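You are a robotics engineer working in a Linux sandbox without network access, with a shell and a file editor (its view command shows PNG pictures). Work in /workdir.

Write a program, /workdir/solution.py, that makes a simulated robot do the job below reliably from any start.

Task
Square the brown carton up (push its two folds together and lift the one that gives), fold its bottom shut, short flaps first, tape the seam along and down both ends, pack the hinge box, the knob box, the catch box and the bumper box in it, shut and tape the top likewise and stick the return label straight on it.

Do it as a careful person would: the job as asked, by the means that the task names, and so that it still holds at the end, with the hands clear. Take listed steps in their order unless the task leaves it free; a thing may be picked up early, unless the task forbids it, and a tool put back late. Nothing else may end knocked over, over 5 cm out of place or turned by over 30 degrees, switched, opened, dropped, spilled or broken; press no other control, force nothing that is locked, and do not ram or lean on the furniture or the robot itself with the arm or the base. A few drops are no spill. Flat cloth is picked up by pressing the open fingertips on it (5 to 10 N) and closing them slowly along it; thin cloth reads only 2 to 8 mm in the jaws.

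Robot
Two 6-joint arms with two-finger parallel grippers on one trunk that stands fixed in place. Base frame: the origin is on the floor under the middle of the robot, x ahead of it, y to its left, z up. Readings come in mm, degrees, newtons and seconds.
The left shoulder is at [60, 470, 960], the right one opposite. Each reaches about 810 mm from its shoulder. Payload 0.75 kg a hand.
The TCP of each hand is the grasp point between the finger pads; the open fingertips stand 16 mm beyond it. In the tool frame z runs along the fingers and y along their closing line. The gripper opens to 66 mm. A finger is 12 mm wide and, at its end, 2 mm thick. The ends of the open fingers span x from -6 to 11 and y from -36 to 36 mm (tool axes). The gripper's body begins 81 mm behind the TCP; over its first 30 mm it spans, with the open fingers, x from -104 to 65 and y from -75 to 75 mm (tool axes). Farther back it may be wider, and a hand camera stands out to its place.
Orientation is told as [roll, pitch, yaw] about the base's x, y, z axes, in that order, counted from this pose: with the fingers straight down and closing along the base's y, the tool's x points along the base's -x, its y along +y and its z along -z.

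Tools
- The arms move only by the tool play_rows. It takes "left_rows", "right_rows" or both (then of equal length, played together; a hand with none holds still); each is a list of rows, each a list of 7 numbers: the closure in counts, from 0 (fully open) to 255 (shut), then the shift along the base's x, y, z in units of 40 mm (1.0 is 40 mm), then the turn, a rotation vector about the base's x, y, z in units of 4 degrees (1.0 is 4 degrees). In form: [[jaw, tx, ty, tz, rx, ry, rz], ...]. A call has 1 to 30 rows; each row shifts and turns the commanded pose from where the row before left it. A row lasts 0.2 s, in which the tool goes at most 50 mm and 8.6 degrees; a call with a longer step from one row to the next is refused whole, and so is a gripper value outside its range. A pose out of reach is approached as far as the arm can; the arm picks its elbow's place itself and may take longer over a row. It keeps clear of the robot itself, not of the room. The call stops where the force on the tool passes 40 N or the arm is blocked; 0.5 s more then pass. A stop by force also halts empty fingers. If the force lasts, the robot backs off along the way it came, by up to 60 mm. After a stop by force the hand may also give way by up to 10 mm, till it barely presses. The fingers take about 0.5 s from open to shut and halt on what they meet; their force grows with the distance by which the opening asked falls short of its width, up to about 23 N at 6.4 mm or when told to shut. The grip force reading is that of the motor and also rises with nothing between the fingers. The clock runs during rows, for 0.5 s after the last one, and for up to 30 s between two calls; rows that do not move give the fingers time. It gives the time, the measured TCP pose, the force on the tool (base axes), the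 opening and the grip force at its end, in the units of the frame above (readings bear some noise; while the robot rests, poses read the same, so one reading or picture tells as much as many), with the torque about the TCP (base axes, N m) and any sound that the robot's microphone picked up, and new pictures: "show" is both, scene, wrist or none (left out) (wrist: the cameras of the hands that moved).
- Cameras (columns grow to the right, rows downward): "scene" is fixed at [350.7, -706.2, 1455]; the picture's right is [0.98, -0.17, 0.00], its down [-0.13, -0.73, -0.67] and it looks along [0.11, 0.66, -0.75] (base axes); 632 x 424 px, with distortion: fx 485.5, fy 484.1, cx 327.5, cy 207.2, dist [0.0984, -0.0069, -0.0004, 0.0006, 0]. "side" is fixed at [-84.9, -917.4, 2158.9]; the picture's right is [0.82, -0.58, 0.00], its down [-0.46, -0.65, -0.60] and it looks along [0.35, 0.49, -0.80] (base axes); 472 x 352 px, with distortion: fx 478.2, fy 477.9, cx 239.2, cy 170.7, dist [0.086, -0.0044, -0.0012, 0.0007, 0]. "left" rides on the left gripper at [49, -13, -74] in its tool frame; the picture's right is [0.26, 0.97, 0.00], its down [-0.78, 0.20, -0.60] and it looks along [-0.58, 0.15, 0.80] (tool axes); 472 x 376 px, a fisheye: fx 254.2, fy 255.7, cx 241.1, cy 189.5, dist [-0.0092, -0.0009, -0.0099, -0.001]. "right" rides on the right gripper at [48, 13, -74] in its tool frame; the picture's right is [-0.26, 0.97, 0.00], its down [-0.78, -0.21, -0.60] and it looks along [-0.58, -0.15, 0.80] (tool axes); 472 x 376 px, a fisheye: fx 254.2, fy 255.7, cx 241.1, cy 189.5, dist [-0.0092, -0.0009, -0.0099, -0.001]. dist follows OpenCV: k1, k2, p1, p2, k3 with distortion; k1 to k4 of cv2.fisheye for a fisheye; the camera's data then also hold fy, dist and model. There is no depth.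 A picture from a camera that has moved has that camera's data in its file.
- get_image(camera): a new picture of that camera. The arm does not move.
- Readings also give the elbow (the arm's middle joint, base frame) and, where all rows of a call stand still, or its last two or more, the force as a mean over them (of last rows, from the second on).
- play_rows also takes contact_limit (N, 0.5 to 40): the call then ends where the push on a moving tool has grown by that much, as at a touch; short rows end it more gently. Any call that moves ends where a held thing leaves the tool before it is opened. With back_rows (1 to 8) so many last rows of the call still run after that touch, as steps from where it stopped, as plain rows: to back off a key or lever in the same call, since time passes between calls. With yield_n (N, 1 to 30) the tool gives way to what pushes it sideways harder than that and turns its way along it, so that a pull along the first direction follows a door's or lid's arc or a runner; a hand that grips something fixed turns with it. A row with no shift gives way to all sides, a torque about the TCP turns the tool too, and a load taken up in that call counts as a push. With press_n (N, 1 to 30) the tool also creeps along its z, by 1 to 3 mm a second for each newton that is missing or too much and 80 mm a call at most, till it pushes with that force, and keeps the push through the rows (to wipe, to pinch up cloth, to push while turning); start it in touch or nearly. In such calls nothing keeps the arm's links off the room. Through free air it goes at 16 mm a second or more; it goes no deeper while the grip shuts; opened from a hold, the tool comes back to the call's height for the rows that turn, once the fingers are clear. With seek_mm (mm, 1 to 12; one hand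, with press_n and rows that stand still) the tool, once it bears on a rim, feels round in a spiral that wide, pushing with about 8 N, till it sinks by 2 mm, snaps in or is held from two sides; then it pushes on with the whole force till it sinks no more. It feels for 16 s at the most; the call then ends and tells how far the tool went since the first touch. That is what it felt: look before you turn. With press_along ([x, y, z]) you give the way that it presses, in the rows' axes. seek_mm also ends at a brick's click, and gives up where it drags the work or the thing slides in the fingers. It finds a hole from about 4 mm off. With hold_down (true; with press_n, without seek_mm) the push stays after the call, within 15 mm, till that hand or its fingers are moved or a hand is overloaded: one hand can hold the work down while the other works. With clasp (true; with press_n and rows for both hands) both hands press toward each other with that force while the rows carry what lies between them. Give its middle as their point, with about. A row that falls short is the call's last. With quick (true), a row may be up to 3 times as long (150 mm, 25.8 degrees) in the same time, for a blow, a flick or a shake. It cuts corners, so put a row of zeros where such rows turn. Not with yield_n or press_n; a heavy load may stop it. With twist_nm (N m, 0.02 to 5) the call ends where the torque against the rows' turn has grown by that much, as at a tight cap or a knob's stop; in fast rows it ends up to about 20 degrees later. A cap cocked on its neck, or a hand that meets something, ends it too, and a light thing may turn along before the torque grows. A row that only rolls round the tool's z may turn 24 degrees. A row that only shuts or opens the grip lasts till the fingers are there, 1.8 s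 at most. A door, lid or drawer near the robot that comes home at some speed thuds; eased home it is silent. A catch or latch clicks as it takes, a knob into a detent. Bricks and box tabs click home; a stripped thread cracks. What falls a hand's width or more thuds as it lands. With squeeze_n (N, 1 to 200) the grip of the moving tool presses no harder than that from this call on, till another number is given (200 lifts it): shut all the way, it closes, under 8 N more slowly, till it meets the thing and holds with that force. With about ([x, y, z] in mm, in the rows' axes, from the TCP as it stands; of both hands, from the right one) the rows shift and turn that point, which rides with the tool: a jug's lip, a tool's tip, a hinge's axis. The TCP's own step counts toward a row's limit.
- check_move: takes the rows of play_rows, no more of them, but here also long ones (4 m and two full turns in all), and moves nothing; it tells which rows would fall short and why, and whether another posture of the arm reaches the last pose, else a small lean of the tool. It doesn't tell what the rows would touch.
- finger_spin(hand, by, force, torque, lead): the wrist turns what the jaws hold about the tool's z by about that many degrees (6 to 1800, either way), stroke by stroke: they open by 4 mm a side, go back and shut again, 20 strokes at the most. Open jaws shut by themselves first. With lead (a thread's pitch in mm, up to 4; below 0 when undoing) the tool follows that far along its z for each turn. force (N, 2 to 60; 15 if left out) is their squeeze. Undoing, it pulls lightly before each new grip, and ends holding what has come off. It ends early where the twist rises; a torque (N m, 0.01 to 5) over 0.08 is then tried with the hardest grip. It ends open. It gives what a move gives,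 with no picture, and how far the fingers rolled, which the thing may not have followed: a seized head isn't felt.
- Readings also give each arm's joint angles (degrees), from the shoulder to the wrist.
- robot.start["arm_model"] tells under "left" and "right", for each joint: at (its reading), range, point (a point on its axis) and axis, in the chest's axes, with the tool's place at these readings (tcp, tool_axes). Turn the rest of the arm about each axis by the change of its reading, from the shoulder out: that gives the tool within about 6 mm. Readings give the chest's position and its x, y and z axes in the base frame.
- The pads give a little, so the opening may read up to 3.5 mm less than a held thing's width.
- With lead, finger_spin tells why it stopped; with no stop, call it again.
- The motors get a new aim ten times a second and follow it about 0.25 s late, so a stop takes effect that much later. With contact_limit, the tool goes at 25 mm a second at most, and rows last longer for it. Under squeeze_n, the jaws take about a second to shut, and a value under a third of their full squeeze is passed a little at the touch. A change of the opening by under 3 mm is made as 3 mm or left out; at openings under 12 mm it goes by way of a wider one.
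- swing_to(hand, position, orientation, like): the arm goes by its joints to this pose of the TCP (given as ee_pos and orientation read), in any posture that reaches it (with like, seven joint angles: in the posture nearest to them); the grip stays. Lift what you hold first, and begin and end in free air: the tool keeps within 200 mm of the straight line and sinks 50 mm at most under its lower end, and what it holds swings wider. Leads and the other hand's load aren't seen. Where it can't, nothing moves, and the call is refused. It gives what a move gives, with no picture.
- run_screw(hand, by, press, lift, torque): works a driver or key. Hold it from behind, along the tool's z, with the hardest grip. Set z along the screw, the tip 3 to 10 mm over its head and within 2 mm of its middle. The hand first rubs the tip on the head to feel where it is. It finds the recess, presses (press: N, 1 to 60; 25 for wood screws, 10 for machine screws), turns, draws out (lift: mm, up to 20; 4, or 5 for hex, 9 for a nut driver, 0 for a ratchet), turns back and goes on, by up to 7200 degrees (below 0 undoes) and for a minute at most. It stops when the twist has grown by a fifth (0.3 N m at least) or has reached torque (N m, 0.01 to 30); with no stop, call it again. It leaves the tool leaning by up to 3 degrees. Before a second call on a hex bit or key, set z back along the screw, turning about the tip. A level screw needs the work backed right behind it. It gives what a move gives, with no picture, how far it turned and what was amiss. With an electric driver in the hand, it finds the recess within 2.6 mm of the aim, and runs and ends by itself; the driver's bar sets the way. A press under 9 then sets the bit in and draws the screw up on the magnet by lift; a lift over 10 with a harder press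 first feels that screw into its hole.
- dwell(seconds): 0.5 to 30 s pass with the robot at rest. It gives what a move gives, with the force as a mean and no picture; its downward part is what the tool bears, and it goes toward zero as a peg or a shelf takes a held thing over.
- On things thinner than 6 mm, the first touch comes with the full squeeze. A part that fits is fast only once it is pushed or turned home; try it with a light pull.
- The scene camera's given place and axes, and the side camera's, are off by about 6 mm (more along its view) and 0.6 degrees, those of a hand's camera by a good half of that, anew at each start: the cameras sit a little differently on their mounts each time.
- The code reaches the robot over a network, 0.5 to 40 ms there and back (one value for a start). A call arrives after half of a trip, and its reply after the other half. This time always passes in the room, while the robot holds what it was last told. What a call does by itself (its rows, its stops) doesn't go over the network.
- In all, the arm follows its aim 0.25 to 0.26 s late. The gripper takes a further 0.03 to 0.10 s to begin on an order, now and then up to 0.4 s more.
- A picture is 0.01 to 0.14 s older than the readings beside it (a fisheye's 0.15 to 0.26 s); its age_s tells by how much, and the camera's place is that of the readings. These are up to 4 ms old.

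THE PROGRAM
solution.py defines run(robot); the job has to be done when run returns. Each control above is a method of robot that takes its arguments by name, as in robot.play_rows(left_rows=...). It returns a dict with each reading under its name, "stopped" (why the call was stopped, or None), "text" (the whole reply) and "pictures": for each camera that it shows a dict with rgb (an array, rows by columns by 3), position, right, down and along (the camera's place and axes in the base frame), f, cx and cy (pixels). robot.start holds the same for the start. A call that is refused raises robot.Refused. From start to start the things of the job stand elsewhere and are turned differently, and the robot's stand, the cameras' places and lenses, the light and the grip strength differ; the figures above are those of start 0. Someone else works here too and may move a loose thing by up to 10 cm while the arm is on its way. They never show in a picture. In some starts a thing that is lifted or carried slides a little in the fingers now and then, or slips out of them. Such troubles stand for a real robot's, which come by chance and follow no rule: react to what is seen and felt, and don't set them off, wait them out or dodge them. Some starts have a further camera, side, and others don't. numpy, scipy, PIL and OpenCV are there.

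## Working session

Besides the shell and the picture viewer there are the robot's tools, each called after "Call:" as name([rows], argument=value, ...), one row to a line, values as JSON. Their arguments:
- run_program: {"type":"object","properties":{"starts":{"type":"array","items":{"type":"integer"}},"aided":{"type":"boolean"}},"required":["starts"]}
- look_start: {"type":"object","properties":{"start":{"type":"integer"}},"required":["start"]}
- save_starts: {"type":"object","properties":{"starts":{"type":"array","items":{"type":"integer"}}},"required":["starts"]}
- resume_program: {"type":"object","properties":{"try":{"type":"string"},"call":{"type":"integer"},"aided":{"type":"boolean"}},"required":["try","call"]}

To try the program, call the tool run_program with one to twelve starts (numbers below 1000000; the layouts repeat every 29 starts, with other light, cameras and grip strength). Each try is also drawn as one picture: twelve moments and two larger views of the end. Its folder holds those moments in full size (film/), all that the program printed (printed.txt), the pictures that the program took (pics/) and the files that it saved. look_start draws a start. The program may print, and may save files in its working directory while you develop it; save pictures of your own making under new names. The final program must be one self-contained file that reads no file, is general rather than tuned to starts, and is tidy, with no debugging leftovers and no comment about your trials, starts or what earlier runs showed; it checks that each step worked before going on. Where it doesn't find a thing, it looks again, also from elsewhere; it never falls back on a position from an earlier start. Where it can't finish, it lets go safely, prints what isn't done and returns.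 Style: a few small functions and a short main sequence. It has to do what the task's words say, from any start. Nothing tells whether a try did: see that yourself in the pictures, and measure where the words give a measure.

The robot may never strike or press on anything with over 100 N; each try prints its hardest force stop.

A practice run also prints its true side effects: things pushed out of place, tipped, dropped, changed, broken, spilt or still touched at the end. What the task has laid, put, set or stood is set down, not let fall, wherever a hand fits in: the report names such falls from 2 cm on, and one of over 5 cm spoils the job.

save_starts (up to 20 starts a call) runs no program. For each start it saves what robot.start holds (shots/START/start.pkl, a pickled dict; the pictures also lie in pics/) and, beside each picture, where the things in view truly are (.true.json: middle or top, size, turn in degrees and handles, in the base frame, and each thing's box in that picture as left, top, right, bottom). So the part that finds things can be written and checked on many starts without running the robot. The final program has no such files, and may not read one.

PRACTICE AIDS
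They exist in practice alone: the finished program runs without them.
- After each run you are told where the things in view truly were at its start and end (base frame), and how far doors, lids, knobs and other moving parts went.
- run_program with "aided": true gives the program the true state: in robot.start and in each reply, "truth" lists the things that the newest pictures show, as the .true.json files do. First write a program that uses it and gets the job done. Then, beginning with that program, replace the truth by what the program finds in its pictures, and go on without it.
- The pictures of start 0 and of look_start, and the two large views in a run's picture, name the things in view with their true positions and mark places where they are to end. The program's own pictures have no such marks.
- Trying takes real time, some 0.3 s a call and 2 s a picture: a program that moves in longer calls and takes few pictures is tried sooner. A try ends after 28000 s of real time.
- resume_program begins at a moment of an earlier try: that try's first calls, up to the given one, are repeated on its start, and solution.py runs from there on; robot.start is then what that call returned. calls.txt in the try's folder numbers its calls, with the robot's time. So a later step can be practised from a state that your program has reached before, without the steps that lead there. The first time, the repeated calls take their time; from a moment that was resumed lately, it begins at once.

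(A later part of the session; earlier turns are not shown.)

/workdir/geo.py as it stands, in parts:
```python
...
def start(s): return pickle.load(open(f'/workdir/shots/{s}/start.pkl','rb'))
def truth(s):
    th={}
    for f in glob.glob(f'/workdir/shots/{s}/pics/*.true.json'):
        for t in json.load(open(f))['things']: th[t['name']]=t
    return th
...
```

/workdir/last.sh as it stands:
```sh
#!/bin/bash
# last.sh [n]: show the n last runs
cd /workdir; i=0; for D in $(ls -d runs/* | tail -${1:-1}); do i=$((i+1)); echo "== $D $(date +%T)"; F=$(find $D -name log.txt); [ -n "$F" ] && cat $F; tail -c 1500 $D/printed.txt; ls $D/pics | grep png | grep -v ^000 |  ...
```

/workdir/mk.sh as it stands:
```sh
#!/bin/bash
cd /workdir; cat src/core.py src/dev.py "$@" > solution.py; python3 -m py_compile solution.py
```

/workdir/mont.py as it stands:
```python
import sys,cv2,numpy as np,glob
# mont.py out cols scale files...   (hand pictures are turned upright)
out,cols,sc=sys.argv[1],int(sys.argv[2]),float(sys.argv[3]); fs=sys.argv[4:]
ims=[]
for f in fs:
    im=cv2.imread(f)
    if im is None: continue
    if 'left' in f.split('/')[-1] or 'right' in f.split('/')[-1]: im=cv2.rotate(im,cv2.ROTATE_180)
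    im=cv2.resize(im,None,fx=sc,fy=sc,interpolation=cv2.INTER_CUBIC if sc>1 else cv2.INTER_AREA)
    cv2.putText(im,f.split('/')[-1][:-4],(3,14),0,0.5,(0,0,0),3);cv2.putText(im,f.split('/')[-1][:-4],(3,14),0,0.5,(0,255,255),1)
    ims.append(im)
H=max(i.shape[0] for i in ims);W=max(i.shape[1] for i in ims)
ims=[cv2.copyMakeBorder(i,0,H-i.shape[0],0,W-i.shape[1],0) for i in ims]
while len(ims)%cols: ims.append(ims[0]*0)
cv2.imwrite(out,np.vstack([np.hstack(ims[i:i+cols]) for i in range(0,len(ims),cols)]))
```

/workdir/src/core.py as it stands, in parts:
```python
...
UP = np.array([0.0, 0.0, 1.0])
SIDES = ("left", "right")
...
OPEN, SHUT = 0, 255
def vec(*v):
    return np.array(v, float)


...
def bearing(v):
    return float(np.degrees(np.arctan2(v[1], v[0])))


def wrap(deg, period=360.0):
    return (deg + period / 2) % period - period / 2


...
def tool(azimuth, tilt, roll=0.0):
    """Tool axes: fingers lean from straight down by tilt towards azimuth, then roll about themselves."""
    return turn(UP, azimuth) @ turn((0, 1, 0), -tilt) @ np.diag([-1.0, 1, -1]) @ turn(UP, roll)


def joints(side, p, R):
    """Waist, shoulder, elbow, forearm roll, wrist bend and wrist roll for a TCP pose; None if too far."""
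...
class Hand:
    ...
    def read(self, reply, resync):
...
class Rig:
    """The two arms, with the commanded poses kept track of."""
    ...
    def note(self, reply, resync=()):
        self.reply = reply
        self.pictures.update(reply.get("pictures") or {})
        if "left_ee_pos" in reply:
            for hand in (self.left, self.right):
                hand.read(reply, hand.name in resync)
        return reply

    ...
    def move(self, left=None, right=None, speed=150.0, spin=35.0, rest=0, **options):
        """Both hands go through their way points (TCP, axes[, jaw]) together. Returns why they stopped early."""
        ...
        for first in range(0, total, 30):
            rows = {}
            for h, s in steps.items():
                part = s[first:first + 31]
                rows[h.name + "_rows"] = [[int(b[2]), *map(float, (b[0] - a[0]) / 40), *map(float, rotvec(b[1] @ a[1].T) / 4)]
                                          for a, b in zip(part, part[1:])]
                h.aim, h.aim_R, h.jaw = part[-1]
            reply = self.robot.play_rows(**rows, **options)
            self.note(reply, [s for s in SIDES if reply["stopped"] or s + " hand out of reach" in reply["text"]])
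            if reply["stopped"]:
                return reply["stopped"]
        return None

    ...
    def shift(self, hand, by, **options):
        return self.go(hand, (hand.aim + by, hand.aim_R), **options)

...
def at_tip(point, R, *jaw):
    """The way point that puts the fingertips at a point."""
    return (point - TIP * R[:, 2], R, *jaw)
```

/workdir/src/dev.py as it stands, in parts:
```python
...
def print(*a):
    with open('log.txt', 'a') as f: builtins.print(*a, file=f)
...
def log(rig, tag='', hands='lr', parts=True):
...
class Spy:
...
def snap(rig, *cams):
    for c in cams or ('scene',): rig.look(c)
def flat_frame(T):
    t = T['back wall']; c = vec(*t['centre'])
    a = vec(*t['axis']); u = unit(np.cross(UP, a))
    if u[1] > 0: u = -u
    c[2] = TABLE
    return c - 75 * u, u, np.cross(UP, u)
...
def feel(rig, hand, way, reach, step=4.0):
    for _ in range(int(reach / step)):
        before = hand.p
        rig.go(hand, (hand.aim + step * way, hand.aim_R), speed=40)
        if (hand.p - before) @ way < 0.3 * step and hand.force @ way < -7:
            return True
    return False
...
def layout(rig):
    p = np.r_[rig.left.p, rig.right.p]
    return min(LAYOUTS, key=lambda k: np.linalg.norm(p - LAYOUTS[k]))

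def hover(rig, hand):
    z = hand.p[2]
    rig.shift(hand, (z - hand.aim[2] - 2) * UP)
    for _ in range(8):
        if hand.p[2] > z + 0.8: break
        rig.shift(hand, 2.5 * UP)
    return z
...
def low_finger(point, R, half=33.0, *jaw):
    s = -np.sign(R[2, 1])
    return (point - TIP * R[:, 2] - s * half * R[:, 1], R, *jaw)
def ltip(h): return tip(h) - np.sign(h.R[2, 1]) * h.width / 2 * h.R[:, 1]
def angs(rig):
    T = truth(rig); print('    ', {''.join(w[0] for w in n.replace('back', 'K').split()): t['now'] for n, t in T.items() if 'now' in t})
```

View /workdir/v/a.png

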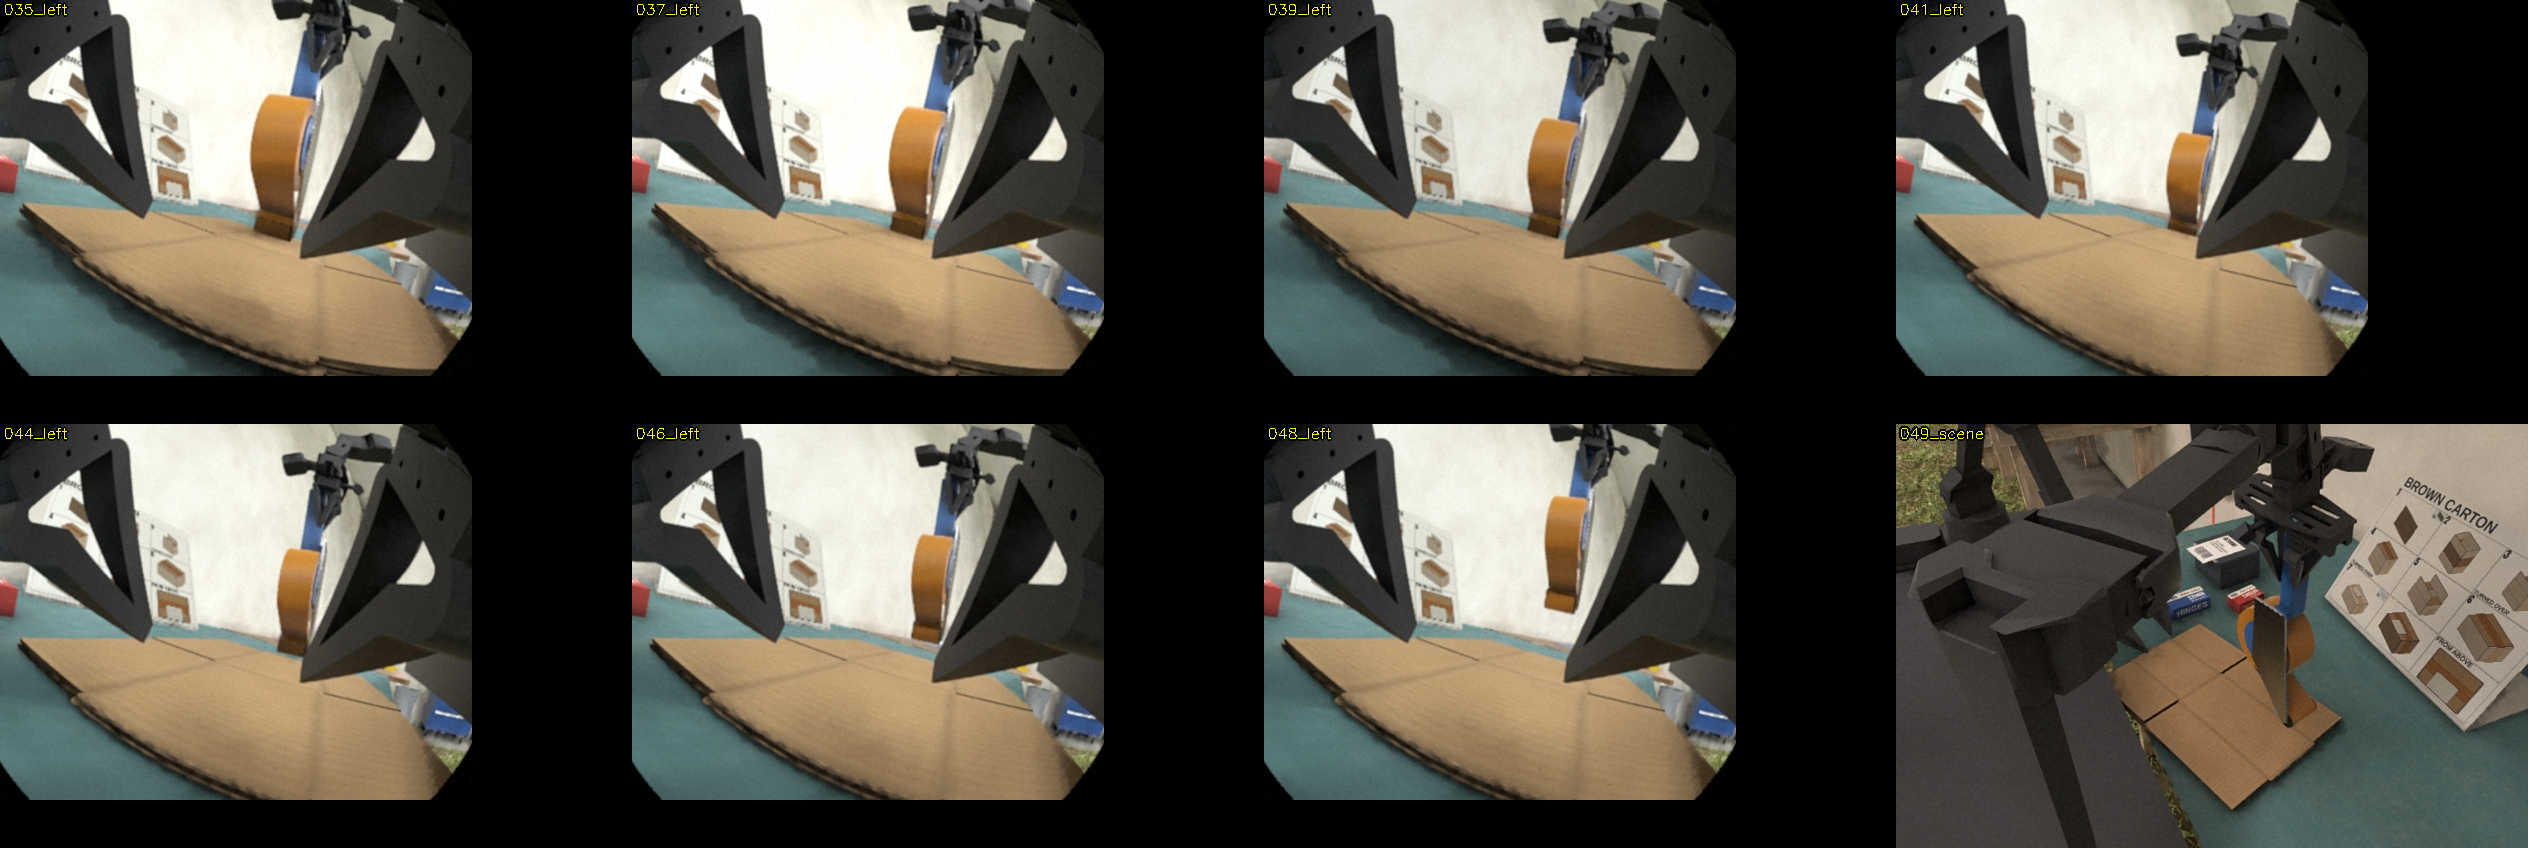

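View /workdir/v/b.png

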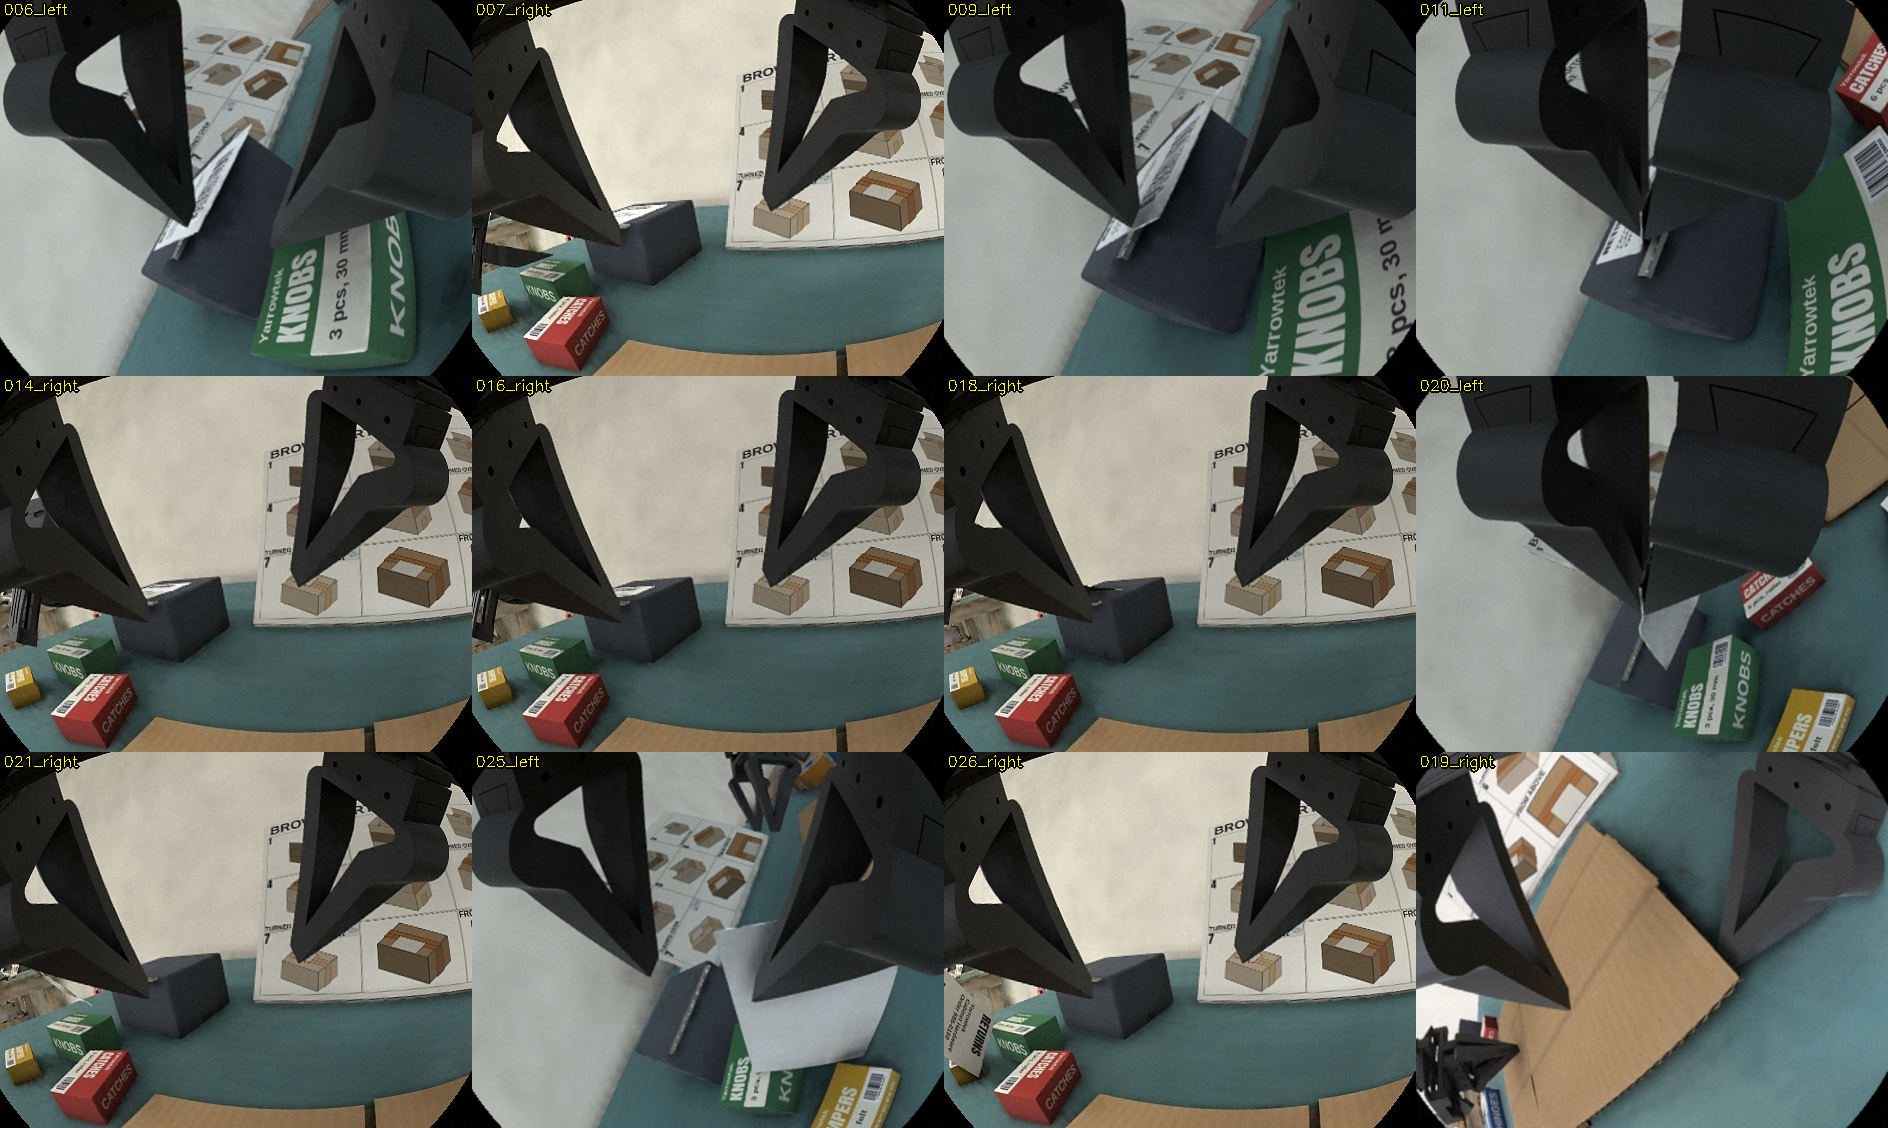

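```bash
cd /workdir && cat > t_fit.py <<'E'
import json,sys,pickle,glob,numpy as np
exec(open('src/core.py').read())
np.set_printoptions(precision=2,suppress=True,linewidth=200)
def load(run,side):
    s=int(run.split('start')[-1])%29
    st=pickle.load(open(f'shots/{s}/start.pkl','rb'))
    h=Hand(side); h.read(st,True); aim,R=h.p.copy(),tool(0,0); out=[]; prev=joints(side,h.p,h.R)
    for l in open(run+'/truth.jsonl'):
        d=json.loads(l)
        if d['fn']!='play_rows': continue
        if d['stopped'] or 'press_n' in d['kw']: break
        rows=d['kw'].get(side+'_rows')
        if not rows: continue
        for r in rows: aim=aim+40*vec(*r[1:4]); R=Rotation.from_rotvec(4*vec(*r[4:]),degrees=True).as_matrix()@R
        h.read(d,False); q=joints(side,h.p,h.R); qc=joints(side,aim,R)
        if q is None or qc is None: continue
        out.append((d['call'],q,wrap(q-prev),wrap(q-qc),h.force,vec(*d[side+'_ft_torque']),h.p,h.R)); prev=q
    return out
if __name__=='__main__':
  for run,side in (('runs/010_start15','right'),('runs/010_start27','left')):
    for c,q,dq,e,F,*_ in load(run,side): print(c,q.round(),'dq',dq.round(1),'e',e,F.round())
E
python3 t_fit.py; python3 - <<'E'
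import sys; sys.path.insert(0,'/workdir')
import geo,numpy as np
D={}
for s in range(29):
    T=geo.truth(s)
    for n,t in T.items():
        if n.endswith('flap'):
            k='long' if ('front' in n or 'back' in n) else 'short'
            D.setdefault(k,[]).append(np.linalg.norm(np.subtract(t['centre'],t['pivot'])[:2]))
    for a,b in (('front bottom','front top'),('left bottom','left top'),('back bottom','back top')):
        A,B=T.get(f'brown carton {a} flap'),T.get(f'brown carton {b} flap')
        if A and B:
            for key in('pivot','centre'): D.setdefault(a+key,[]).append(np.linalg.norm(np.subtract(A[key],B[key]))/2)
for k,v in D.items(): print(k,np.mean(v).round(2),np.std(v).round(2),len(v))
E
```

```text
1 [  2.  12. 132.  68.  53. -44.] dq [-50.9  -9.9  64.3  68.  -38.2 -97.2] e [ 0.42 -1.77 -0.25 -1.31  0.08  2.41] [1. 1. 2.]
2 [  2.  26. 132.  79.  50. -62.] dq [ -0.1  13.9   0.5  10.7  -3.4 -17.2] e [ 0.27 -1.91  0.7  -1.26  0.32  2.  ] [-0. -0.  2.]
5 [  2.  27. 133.  79.  49. -63.] dq [-0.1  0.8  0.1  0.7 -0.1 -1. ] e [ 0.16 -1.7   0.88 -1.02  0.27  1.62] [-2. -1.  3.]
6 [  2.  27. 132.  80.  49. -63.] dq [-0.   0.5 -0.1  0.3 -0.1 -0.2] e [ 0.14 -1.85  0.91 -1.13  0.28  2.06] [-2.  0.  2.]
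7 [  2.  28. 133.  80.  49. -64.] dq [ 0.   0.7  0.   0.6 -0.1 -0.9] e [ 0.15 -1.78  1.06 -0.94  0.23  1.77] [-2. -0.  3.]
8 [  2.  29. 132.  81.  49. -64.] dq [ 0.1  0.7 -0.1  0.7 -0.2 -0.8] e [ 0.23 -1.73  1.12 -0.69  0.15  1.65] [-3.  0.  3.]
9 [  2.  29. 132.  81.  49. -64.] dq [-0.1  0.2 -0.1 -0.1  0.   0.1] e [ 0.11 -2.19  1.18 -1.21  0.26  2.43] [-7. -4. 13.]
10 [  2.  29. 132.  81.  49. -64.] dq [ 0.  -0.1 -0.  -0.2  0.1  0.2] e [ 0.12 -0.74  0.85 -0.4   0.16  1.08] [ 1.  1. -2.]
11 [  2.  29. 132.  80.  49. -63.] dq [-0.  -0.2 -0.  -0.6 -0.   0.9] e [ 0.11 -0.44  0.72 -0.69  0.08  1.42] [ 1.  1. -4.]
13 [  3.  28. 132.  81.  49. -63.] dq [ 1.6 -0.2  0.   1.2 -0.4  0.1] e [ 0.15 -0.54  0.51 -1.04  0.15  1.58] [ 2. -1. -4.]
14 [  5.  28. 132.  83.  48. -63.] dq [ 1.1 -0.   0.1  1.5 -0.7 -0.2] e [-0.26 -0.68  0.43 -1.16  0.03  1.67] [ 3. -2. -4.]
15 [  5.  28. 132.  84.  47. -64.] dq [ 0.7 -0.   0.1  1.3 -0.8 -0.2] e [-1.13 -0.77  0.41 -1.45 -0.24  1.69] [ 4. -5. -5.]
16 [  6.  28. 133.  86.  47. -64.] dq [ 0.8  0.   0.3  1.6 -0.6 -0.4] e [-1.87 -0.68  0.57 -1.34 -0.34  1.27] [ 2. -9. -1.]
18 [  6.  25. 133.  82.  47. -58.] dq [ 0.4 -3.9 -0.  -3.9 -0.1  5.4] e [-1.7   0.3   0.25 -1.16 -0.74  0.51] [  5.  -4. -12.]
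19 [  7.  22. 133.  79.  47. -54.] dq [ 0.2 -2.3 -0.  -2.8  0.2  4.2] e [-1.5   0.11  1.2  -1.21 -0.96  0.5 ] [  1.  -6. -11.]
20 [  7.  21. 130.  75.  48. -48.] dq [-0.1 -1.3 -2.4 -4.   0.9  5.8] e [-1.68  0.3   1.45 -1.67 -0.89  0.86] [ -2.  -8. -11.]
21 [  6.  21. 127.  72.  49. -44.] dq [-0.1  0.  -3.8 -3.2  0.9  4.6] e [-1.89  0.14  1.41 -1.88 -0.89  0.83] [ -4. -10.  -8.]
22 [  6.  21. 124.  70.  49. -41.] dq [-0.1  0.1 -2.9 -1.7  0.7  2.6] e [-2.09 -0.92  1.77 -1.93 -0.76  0.76] [-6. -9. -4.]
25 [ -1.  19. 127.  67.  54. -46.] dq [-6.9 -2.2  3.7 -2.9  4.8 -4.5] e [ 0.13 -0.28 -0.1  -0.74  0.11  1.75] [ 6.  1. -3.]
27 [  4.  34. 114.  71.  52. -47.] dq [  4.2  14.9 -13.7   4.   -2.1  -1.5] e [ 0.45 -1.82  1.15 -0.47  0.46  1.12] [-6.  1. 10.]
29 [  4.  34. 114.  71.  52. -47.] dq [ 0.   0.  -0.   0.3 -0.   0.1] e [ 0.47 -2.26  1.2  -0.52  0.54  1.73] [-6.  0. 14.]
31 [  4.  34. 113.  71.  52. -47.] dq [ 0.1  0.  -0.1 -0.8  0.   0.1] e [ 0.59 -0.53  0.82 -0.25  0.1   0.17] [1. 2. 2.]
32 [  4.  34. 114.  70.  52. -46.] dq [-0.1 -0.2  0.1 -0.4 -0.   0.6] e [ 0.48 -0.29  0.82 -0.37 -0.03  0.35] [ 1.  1. -0.]
33 [  3.  33. 114.  70.  52. -45.] dq [-0.4 -0.2  0.  -0.4  0.   1. ] e [ 0.13 -0.06  0.79 -0.52 -0.14  0.97] [ 2. -0. -3.]
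34 [  3.  33. 114.  70.  52. -45.] dq [ 0.  -0.3 -0.  -0.2  0.1  0.3] e [ 0.13  0.07  0.69 -0.43 -0.2   0.82] [ 3.  2. -4.]
35 [  5.  33. 114.  70.  52. -45.] dq [ 1.3 -0.2  0.1  0.9 -0.4  0.1] e [-0.03 -0.09  0.52 -0.75  0.26  0.89] [ 5.  0. -3.]
36 [  6.  33. 113.  72.  51. -45.] dq [ 1.5 -0.  -0.1  1.  -0.8  0.3] e [-0.04 -0.35  0.25 -1.05  0.35  1.33] [ 3.  1. -1.]
37 [  8.  33. 114.  73.  50. -45.] dq [ 1.5 -0.   0.2  1.6 -1.  -0.2] e [-0.03 -0.73  0.42 -0.88  0.27  1.38] [ 3.  0. -2.]
38 [  8.  33. 114.  73.  50. -44.] dq [ 0.2 -0.4  0.  -0.3 -0.   0.9] e [-0.05  0.04  0.29 -0.5   0.07  1.01] [ 4.  0. -4.]
39 [  8.  30. 114.  71.  50. -40.] dq [ 0.6 -2.8  0.2 -1.7  0.2  3.5] e [-0.05  0.04  0.22 -0.56 -0.17  1.15] [ 5.  1. -4.]
40 [ 10.  26. 114.  69.  51. -36.] dq [ 1.3 -3.6  0.1 -2.1  0.5  4.8] e [-0.06  0.19  0.36 -0.61 -0.12  1.05] [ 4.  1. -4.]
41 [ 12.  23. 114.  67.  51. -31.] dq [ 2.1 -3.4 -0.  -1.7  0.1  5.2] e [ 0.03 -0.05  0.77 -0.67 -0.06  1.24] [ 2.  1. -4.]
45 [  5.  23. 114.  63.  55. -33.] dq [-7.2 -0.1 -0.2 -3.8  4.7 -2. ] e [ 0.37 -0.35  1.   -0.55 -0.17  1.69] [-1.  1. -4.]
1 [-41.  31. 101.  99.  35. -34.] dq [-15.8  17.3  19.7  98.7 -50.5  -8.6] e [ 0.05 -0.67 -0.39 -2.5  -0.57  2.43] [ 1. -1.  2.]
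2 [-40.  40.  99. 108.  35. -44.] dq [  1.4   9.2  -2.4   9.7   0.1 -10.4] e [ 0.12 -0.68  0.7  -1.66 -1.13  1.87] [-3.  4.  1.]
3 [-40.  41.  98. 109.  37. -45.] dq [-0.2  1.  -1.   0.8  2.2 -1.2] e [ 0.32 -0.7   0.77 -1.64 -1.04  1.83] [-5.  4.  2.]
4 [-40.  41.  98. 110.  37. -46.] dq [-0.3  0.1 -0.1  0.5  0.1 -0.2] e [ 0.25 -0.61  0.69 -1.26 -0.84  1.76] [-2.  3.  3.]
7 [-37.  47.  88. 107.  34. -40.] dq [ 3.   5.3 -9.6 -2.4 -3.2  5.8] e [-0.1  -0.44  0.73 -1.25 -0.36  1.66] [-5.  4.  1.]
9 [-37.  45.  87. 107.  35. -37.] dq [ 0.2 -1.3 -0.7 -0.2  0.5  2.7] e [ 0.12 -1.69  0.03 -1.4   0.14  4.33] [-14.   6.  17.]
11 [-37.  44.  89. 105.  34. -37.] dq [-0.3 -1.7  2.  -1.9 -0.3 -0.2] e [ 0.61  0.39 -0.85 -1.37 -0.41  2.39] [ 9. -5. -1.]
13 [-39.  41.  92. 103.  34. -35.] dq [-1.1 -2.8  2.9 -2.6 -0.   1.9] e [ 0.29  1.24 -0.44 -1.68 -0.69  2.08] [ 6. -4. -4.]
15 [-39.  37.  94. 100.  34. -33.] dq [-0.7 -3.5  2.  -2.9  0.1  2.8] e [ 0.37  1.34 -0.7  -1.9  -0.9   2.34] [ 5. -4. -3.]
17 [-49.  24. 113.  99.  42. -40.] dq [ -9.8 -13.1  18.6  -0.9   7.8  -7. ] e [ 0.27  0.58 -0.56 -1.71 -1.08  2.65] [ 2. -4. -3.]
20 [-49.  24. 113.  99.  43. -40.] dq [-0.  -0.1  0.3  0.2  0.3 -0.2] e [ 0.22  0.5  -0.24 -1.55 -0.81  2.47] [ 2. -4. -3.]
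21 [-49.  23. 113.  96.  41. -37.] dq [ 0.3 -0.7 -0.1 -2.7 -1.9  3.1] e [ 0.07  0.49  0.07 -1.78 -0.66  2.51] [ 1. -1. -3.]
short 38.12 0.32 69
long 38.16 0.36 101
front bottompivot 50.82 0.16 22
front bottomcentre 88.88 0.16 22
left bottompivot 46.83 0.2 22
left bottomcentre 84.88 0.22 22
back bottompivot 50.68 0.23 21
back bottomcentre 88.91 0.19 21
```

```bash
cd /workdir && python3 - <<'E'
s=open('src/core.py').read()
s=s.replace('''            self.note(reply, [s for s in SIDES if reply["stopped"] or s + " hand out of reach" in reply["text"]])
            if reply["stopped"]:
                return reply["stopped"]
''','''            stop = reply["stopped"] or ("out of reach" if "out of reach" in reply["text"] else None)
            self.note(reply, SIDES if stop else ())
            if stop:
                return stop
''')
open('src/core.py','w').write(s)
E
cat > exp/e3.py <<'E'
def pick(side,point,az,tilt):
    c=[(abs(q[5]),r) for r in (90,-90) for q in [joints(side,low_finger(point,tool(az,tilt,r))[0],tool(az,tilt,r))] if q is not None]
    R=tool(az,tilt,min(c)[1]); print(side,joints(side,low_finger(point,R)[0],R)); return R
def B(rig,over):
    L,R=rig.left,rig.right
    c,u,v=flat_frame(truth(rig)); au=bearing(u); lf=c-185*u
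    P=lambda s,w,z: lf+s*u+w*v+z*UP
    S=lambda h: ((ltip(h)-lf)@np.array([u,v,UP]).T).round(1).tolist()
    RL=pick('left',P(135,-140,0),au+90-25,45); RR=pick('right',P(385,0,0),au+180-20,48)
    rig.move(left=low_finger(P(135,-145,80),RL),right=low_finger(P(388,0,80),RR))
    rig.move(left=low_finger(P(135,-145,10),RL),right=low_finger(P(388,0,8),RR))
    feel(rig,L,-UP,30,3); feel(rig,R,-UP,30,3); log(rig,'felt'); print(S(L),S(R))
    z=hover(rig,R)
    z0=L.p[2]; rig.shift(L,(z0+22-L.aim[2])*UP)
    for k in range(5):
        d=z0+7.5-L.p[2]
        if d>-1: break
        rig.shift(L,max(d,-12)*UP+1.5*v,speed=40); print('dz',round(L.p[2]-z0,1))
    snap(rig,'left')
    for k in range(3):
        rig.shift(L,(-117-(ltip(L)-lf)@v)/(3-k)*v,speed=40); print('in',S(L),round(L.p[2]-z0,1)); log(rig,'','l')
    snap(rig,'left')
    rig.shift(L,-11*UP,speed=30); print('pressed',S(L),round(L.p[2]-z0,1)); log(rig,'','l'); snap(rig,'left')
    for k in range(3):
        rig.shift(R,-10*u+(z+1-R.p[2])*UP,speed=40)
    log(rig,'under'); print(S(R))
    arc=lambda a,r=142: low_finger(P(216+r*np.cos(np.radians(a)),0,2+r*np.sin(np.radians(a))),RR)
    for a in (6,12,20,30):
        rig.move(right=arc(a),speed=50); log(rig,f'w{a}'); print(S(R))
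    snap(rig,'left','right'); log(rig)
    if truth(rig).get('left wall',{}).get('now',0)<8: return
    rig.shift(L,-70*v+10*UP,rest=2); log(rig,'left out')
    if not over:
        rig.shift(R,50*u,rest=5); angs(rig); rig.note(rig.robot.dwell(seconds=10)); snap(rig); angs(rig); return
    RL=tool(au+25,35)
    rig.move(left=[at_tip(P(60,-190,120),L.aim_R),at_tip(P(-14,0,110),RL,SHUT),at_tip(P(-14,0,10),RL)])
    feel(rig,L,-UP,30,3); log(rig,'anchor')
    for a in (40,50,60,70,80,90,100):
        rig.move(right=arc(a,130),speed=60); log(rig,f'w{a}')
    snap(rig,'scene','left'); angs(rig)
    rig.shift(R,70*u,rest=5); angs(rig); rig.note(rig.robot.dwell(seconds=10)); snap(rig); angs(rig)
def run(robot):
    rig=Rig(Spy(robot))
    B(rig,layout(rig)!=27)
E
./mk.sh exp/e3.py
```

```text
(no output)
```

Call:
run_program(starts=[15,27], aided=true)

```text
start 15: the program ran to its end; ended at 23 s after 28 calls; force stops 0; side effects: return carton left bottom is still touched; picture: runs/011_start15/film.png
truly, at the start (base frame, mm): brown carton middle [428.0, -33.0, 742.0], turned -80.0 degrees; hinge box middle [375.0, 179.0, 755.0], turned -167.0 degrees; brown carton inside top [384.0, -40.0, 818.0], turned -80.0 degrees; knob box middle [308.0, 296.0, 760.0], turned -29.0 degrees; catch box middle [534.0, 162.0, 754.0], turned 122.0 degrees; bumper box middle [419.0, 286.0, 752.0], turned -36.0 degrees; return label middle [530.0, 322.0, 815.0], turned -93.0 degrees; brown carton front bottom flap middle [340.0, -48.0, 742.0], turned to 0.0 degrees (shut 90.0, open 0.0); brown carton left bottom flap middle [338.0, -13.0, 748.0], turned to 0.0 degrees (shut 90.0, open 0.0); brown carton back bottom flap middle [366.0, -196.0, 751.0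], turned to 0.0 degrees (shut 90.0, open 0.0); brown carton left wall middle [421.0, 2.0, 748.0], turned to 2.0 degrees (shut 90.0, open 0.0); brown carton back wall middle [454.0, -180.0, 751.0], turned to 178.0 degrees (shut 90.0, open 0.0); brown carton right bottom flap middle [376.0, -230.0, 744.0], turned to -0.0 degrees (shut 90.0, open 0.0); brown carton right wall middle [460.0, -215.0, 744.0], turned to 2.0 degrees (shut 90.0, open 0.0); label feeder middle [556.0, 320.0, 777.0], turned -93.0 degrees; brown carton left top flap middle [505.0, 17.0, 748.0], turned to 0.0 degrees (shut 90.0, open 0.0)
truly, at the end (base frame, mm): hinge box middle [375.0, 179.0, 755.0], turned -167.0 degrees; brown carton inside top [385.0, -44.0, 819.0], turned -79.0 degrees; knob box middle [308.0, 296.0, 760.0], turned -29.0 degrees; catch box middle [534.0, 162.0, 754.0], turned 122.0 degrees; bumper box middle [419.0, 286.0, 752.0], turned -36.0 degrees; return label middle [530.0, 322.0, 815.0], turned -93.0 degrees; brown carton front bottom flap middle [341.0, -52.0, 743.0], turned to -0.0 degrees (shut 90.0, open 0.0); brown carton left bottom flap middle [339.0, -16.0, 749.0], turned to -0.1 degrees (shut 90.0, open 0.0); brown carton right wall middle [464.0, -217.0, 744.0], turned to 2.0 degrees (shut 90.0, open 0.0); brown carton back wall middle [457.0, -182.0, 751.0], turned to 178.0 degrees (shut 90.0, open 0.0); brown carton right bottom flap middle [380.0, -233.0, 744.0], turned to -0.0 degrees (shut 90.0, open 0.0); brown carton back bottom flap middle [370.0, -199.0, 751.0], turned to 0.0 degrees (shut 90.0, open 0.0); brown carton left wall middle [422.0, 0.0, 749.0], turned to 2.0 degrees (shut 90.0, open 0.0); brown carton right top flap middle [547.0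, -200.0, 744.0], turned to -0.0 degrees (shut 90.0, open 0.0); brown carton back top flap middle [544.0, -165.0, 751.0], turned to 0.0 degrees (shut 90.0, open 0.0); brown carton front top flap middle [516.0, -18.0, 743.0], turned to 0.0 degrees (shut 90.0, open 0.0)
truly, parts that move: brown carton front bottom flap turns from 90 (shut) to 0 (open) degrees: 0 at the start, 0 to 0 on the way, -0 at the end; brown carton left bottom flap turns from 90 (shut) to 0 (open) degrees: 0 at the start, -0.1 to 0 on the way, -0.1 at the end; brown carton back bottom flap turns from 90 (shut) to 0 (open) degrees: 0 at the start, 0 to 0 on the way, 0 at the end; brown carton left wall turns from 90 (shut) to 0 (open) degrees: 2 at the start, 2 to 2 on the way, 2 at the end; brown carton back wall turns from 90 (shut) to 0 (open) degrees: 178 at the start, 178 to 178 on the way, 178 at the end; brown carton right bottom flap turns from 90 (shut) to 0 (open) degrees: -0 at the start, -0 to -0 on the way, -0 at the end; brown carton right wall turns from 90 (shut) to 0 (open) degrees: 2 at the start, 2 to 2 on the way, 2 at the end; brown carton left top flap turns from 90 (shut) to 0 (open) degrees: 0 at the start, 0 to 0 on the way, 0 at the end

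start 27: the program ran to its end; ended at 23 s after 28 calls; force stops 0; side effects: return carton left bottom is still touched; picture: runs/011_start27/film.png
truly, at the start (base frame, mm): brown carton middle [456.0, -51.0, 742.0], turned -80.0 degrees; hinge box middle [383.0, 134.0, 755.0], turned 113.0 degrees; brown carton inside top [412.0, -59.0, 818.0], turned -80.0 degrees; knob box middle [572.0, 221.0, 760.0], turned -78.0 degrees; catch box middle [533.0, 123.0, 754.0], turned -151.0 degrees; bumper box middle [485.0, 248.0, 752.0], turned -98.0 degrees; return label middle [668.0, 186.0, 815.0], turned -90.0 degrees; brown carton back bottom flap middle [393.0, -214.0, 751.0], turned to 0.0 degrees (shut 90.0, open 0.0); brown carton front bottom flap middle [368.0, -66.0, 742.0], turned to 0.0 degrees (shut 90.0, open 0.0); brown carton left bottom flap middle [366.0, -31.0, 748.0], turned to 0.0 degrees (shut 90.0, open 0.0); brown carton right bottom flap middle [403.0, -248.0, 744.0], turned to -0.0 degrees (shut 90.0, open 0.0); brown carton back wall middle [481.0, -199.0, 751.0], turned to 178.0 degrees (shut 90.0, open 0.0); brown carton left wall middle [450.0, -17.0, 748.0], turned to 2.0 degrees (shut 90.0, open 0.0); brown carton right wall middle [487.0, -234.0, 744.0], turned to 2.0 degrees (shut 90.0, open 0.0); label feeder middle [694.0, 186.0, 777.0], turned -90.0 degrees; brown carton back top flap middle [569.0, -184.0, 751.0], turned to 0.0 degrees (shut 90.0, open 0.0)
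truly, at the end (base frame, mm): brown carton middle [466.0, -51.0, 742.0], turned -83.0 degrees; hinge box middle [383.0, 134.0, 755.0], turned 113.0 degrees; brown carton inside top [422.0, -57.0, 818.0], turned -83.0 degrees; knob box middle [572.0, 221.0, 760.0], turned -78.0 degrees; catch box middle [533.0, 123.0, 754.0], turned -151.0 degrees; bumper box middle [485.0, 248.0, 752.0], turned -98.0 degrees; return label middle [668.0, 186.0, 815.0], turned -90.0 degrees; brown carton front bottom flap middle [378.0, -63.0, 742.0], turned to 0.0 degrees (shut 90.0, open 0.0); brown carton left bottom flap middle [378.0, -27.0, 748.0], turned to 0.1 degrees (shut 90.0, open 0.0); brown carton back wall middle [485.0, -200.0, 751.0], turned to 178.0 degrees (shut 90.0, open 0.0); brown carton left wall middle [462.0, -16.0, 748.0], turned to 2.0 degrees (shut 90.0, open 0.0); brown carton back bottom flap middle [397.0, -211.0, 751.0], turned to 0.0 degrees (shut 90.0, open 0.0); brown carton right bottom flap middle [406.0, -246.0, 744.0], turned to -0.0 degrees (shut 90.0, open 0.0); brown carton back top flap middle [574.0, -189.0, 751.0], turned to 0.0 degrees (shut 90.0, open 0.0); blue tape gun middle [517.0, -453.0, 769.0], turned -9.0 degrees; brown carton front top flap middle [555.0, -40.0, 742.0], turned to 0.0 degrees (shut 90.0, open 0.0)
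truly, parts that move: brown carton back bottom flap turns from 90 (shut) to 0 (open) degrees: 0 at the start, 0 to 0 on the way, 0 at the end; brown carton front bottom flap turns from 90 (shut) to 0 (open) degrees: 0 at the start, 0 to 0 on the way, 0 at the end; brown carton left bottom flap turns from 90 (shut) to 0 (open) degrees: 0 at the start, 0 to 0.1 on the way, 0.1 at the end; brown carton right bottom flap turns from 90 (shut) to 0 (open) degrees: -0 at the start, -0 to -0 on the way, -0 at the end; brown carton back wall turns from 90 (shut) to 0 (open) degrees: 178 at the start, 178 to 178 on the way, 178 at the end; brown carton left wall turns from 90 (shut) to 0 (open) degrees: 2 at the start, 2 to 2 on the way, 2 at the end; brown carton right wall turns from 90 (shut) to 0 (open) degrees: 2 at the start, 2 to 2 on the way, 2 at the end; brown carton back top flap turns from 90 (shut) to 0 (open) degrees: 0 at the start, 0 to 0 on the way, 0 at the end
```

```bash
cd /workdir && ./last.sh 2
```

```text
== runs/011_start15 17:54:41
left [-78.  55.  69.  57.  48. -10.]
right [  4.  37. 110.  74.  48. -46.]
[felt] #7 l: tip 314,-84,767 e 2,3,6 F -2,3,8 w66 | r: tip 477,-279,782 e -3,5,12 F -4,1,13 w66 | lw=2 carton:428,-33,742 y-80 inside:384,-40,818 y-80
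[131.5, -142.8, 3.9] [382.3, -1.5, 17.0]
in [126.2, -137.9, 9.0] 5.1
[] #14 l: tip 318,-79,772 e -2,7,-17 F 1,-9,-4 w66 | lw=2 inside:384,-40,818 y-80
in [125.0, -128.1, 9.1] 5.1
[] #15 l: tip 328,-76,772 e -3,8,-17 F 1,-5,-3 w66 | lw=2 inside:384,-40,818 y-80
in [124.7, -119.0, 9.2] 5.2
[] #16 l: tip 337,-74,772 e -5,8,-17 F 0,-0,-2 w66 | lw=2 inside:385,-40,819 y-80
pressed [128.0, -119.2, 10.3] 6.4
[] #18 l: tip 337,-77,773 e -5,5,-5 F -2,6,2 w66 | lw=2 inside:385,-43,819 y-79
[under] #22 l: tip 337,-78,773 e -4,5,-4 F -1,4,2 w66 | r: tip 471,-256,783 e -4,-1,-2 F 3,0,-2 w66 | lw=2 inside:385,-44,819 y-79
[357.9, -4.2, 18.3]
[w6] #23 l: tip 337,-78,773 e -4,5,-5 F -2,4,2 w66 | r: tip 473,-255,784 e -2,-1,2 F 3,0,-0 w66 | lw=2 inside:385,-44,819 y-79
[357.6, -2.3, 19.0]
[w12] #24 l: tip 337,-78,773 e -4,5,-5 F -2,4,2 w66 | r: tip 472,-254,791 e -2,-2,-5 F 4,1,-4 w66 | lw=2 inside:385,-44,819 y-79
[356.0, -2.9, 26.8]
[w20] #25 l: tip 337,-78,773 e -4,5,-5 F -2,4,1 w66 | r: tip 471,-248,811 e -2,-1,-4 F 5,1,-3 w66 | lw=2 inside:385,-44,819 y-79
[350.2, -2.7, 46.1]
[w30] #26 l: tip 337,-78,773 e -4,5,-5 F -0,4,2 w66 | r: tip 468,-238,832 e -4,-2,-6 F 2,2,-3 w66 | lw=2 inside:385,-44,819 y-79
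[339.9, -4.7, 67.1]
[] #28 l: tip 337,-78,773 e -4,5,-5 F -0,4,2 w66 | r: tip 468,-238,832 e -4,-2,-6 F 2,2,-3 w66 | lw=2 inside:385,-44,819 y-79
015_left 019_left 022_left 031_left 032_right 
== runs/011_start27 17:54:41
left [-76.  60.  59.  54.  50.  -2.]
right [  2.  40. 103.  69.  51. -42.]
[felt] #5 l: tip 339,-103,771 e -1,3,4 F -4,9,9 w66 | r: tip 502,-302,776 e -5,1,6 F -7,-1,8 w66 | lw=2 carton:456,-51,742 y-80 inside:412,-59,818 y-80
[131.2, -145.2, 8.5] [385.4, -5.0, 11.1]
in [125.0, -137.3, 11.8] 3.1
[] #14 l: tip 346,-96,774 e -3,8,-19 F 0,-1,-2 w66 | lw=2 carton:456,-51,742 y-80 inside:412,-59,818 y-80
in [126.1, -128.0, 14.3] 5.6
[] #15 l: tip 355,-96,777 e -4,7,-16 F -0,1,-2 w66 | lw=2 carton:456,-51,742 y-80 inside:412,-59,818 y-80
in [127.4, -118.1, 17.2] 8.5
[] #16 l: tip 365,-95,780 e -4,6,-14 F -1,4,0 w66 | lw=2 carton:465,-51,742 y-82 inside:421,-57,818 y-82
pressed [130.4, -118.0, 16.0] 7.4
[] #18 l: tip 366,-98,779 e -4,3,-4 F -3,8,2 w66 | lw=2 carton:466,-51,742 y-83 inside:422,-57,818 y-83
[under] #22 l: tip 366,-98,779 e -4,3,-3 F -3,5,2 w66 | r: tip 500,-275,779 e -1,-1,3 F 2,0,2 w66 | lw=2 carton:466,-51,742 y-83 inside:422,-57,818 y-83
[358.1, -1.7, 14.7]
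[w6] #23 l: tip 366,-98,779 e -4,3,-3 F -2,5,1 w66 | r: tip 500,-275,779 e -2,-2,-2 F 2,0,-2 w66 | lw=2 carton:466,-51,742 y-83 inside:422,-57,818 y-83
[358.0, -2.2, 14.5]
[w12] #24 l: tip 366,-98,779 e -4,3,-3 F -1,5,2 w66 | r: tip 498,-273,789 e -3,-2,-7 F 4,0,-3 w66 | lw=2 carton:466,-51,742 y-83 inside:422,-57,818 y-83
[356.1, -3.6, 24.6]
[w20] #25 l: tip 366,-98,779 e -4,3,-3 F -2,5,2 w66 | r: tip 499,-267,809 e -2,-2,-6 F 6,-0,-3 w66 | lw=2 carton:466,-51,742 y-83 inside:422,-57,818 y-83
[350.5, -2.5, 44.6]
[w30] #26 l: tip 366,-98,779 e -4,3,-3 F -2,5,1 w66 | r: tip 496,-258,830 e -2,-3,-8 F 4,-0,-4 w66 | lw=2 carton:466,-51,742 y-83 inside:422,-57,818 y-83
[341.4, -3.4, 65.4]
[] #28 l: tip 366,-98,779 e -4,3,-3 F -2,5,1 w66 | r: tip 496,-258,830 e -2,-3,-8 F 4,-0,-4 w66 | lw=2 carton:466,-51,742 y-83 inside:422,-57,818 y-83
015_left 019_left 022_left 031_left 032_right 
```

```bash
cd /workdir && python3 mont.py v/a.png 4 1 P1/0{15,19,22}_left.png P1/032_right.png P2/0{15,19,22}_left.png P2/032_right.png
```

```text
(no output)
```

View /workdir/v/a.png

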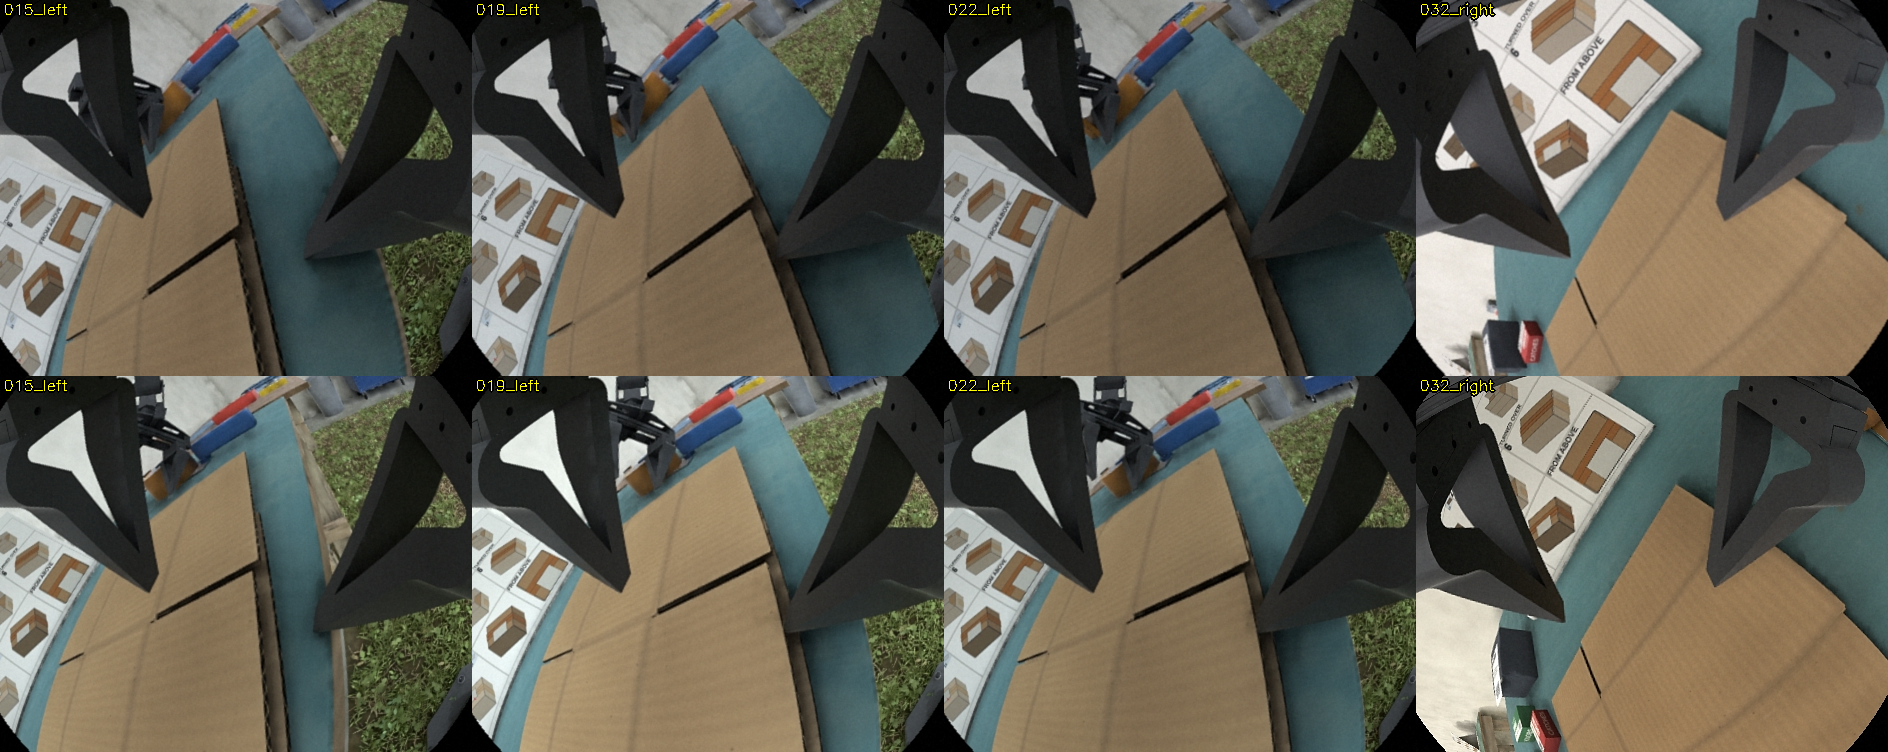

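```bash
cd /workdir && python3 - <<'E'
s=open('exp/e3.py').read()
s=s.replace("RR=pick('right',P(385,0,0),au+180-20,48)","RR=pick('right',P(385,-90,0),au+180-25,42)")
s=s.replace("P(388,0,80)","P(388,-90,80)").replace("P(388,0,8)","P(388,-90,6)").replace("P(135,-145,10)","P(135,-145,6)")
s=s.replace("rig.shift(L,(z0+22-L.aim[2])*UP)","rig.shift(L,(z0+26-L.aim[2])*UP)")
s=s.replace("(-117-","(-112-")
s=s.replace("rig.shift(L,-11*UP,speed=30);","rig.shift(L,(L.p[2]-L.aim[2]-8)*UP,speed=30); feel(rig,L,-UP,12,3); rig.shift(L,-3*UP);")
s=s.replace("P(216+r*np.cos(np.radians(a)),0,2+r*np.sin(np.radians(a)))","P(216+r*np.cos(np.radians(a)),-90+min(a,45)*2*(a>35),2+r*np.sin(np.radians(a)))")
s=s.replace("-10*u+(z+1-R.p[2])*UP","-11*u+(z-R.p[2])*UP")
open('exp/e3.py','w').write(s)
E
./mk.sh exp/e3.py
```

```text
(no output)
```

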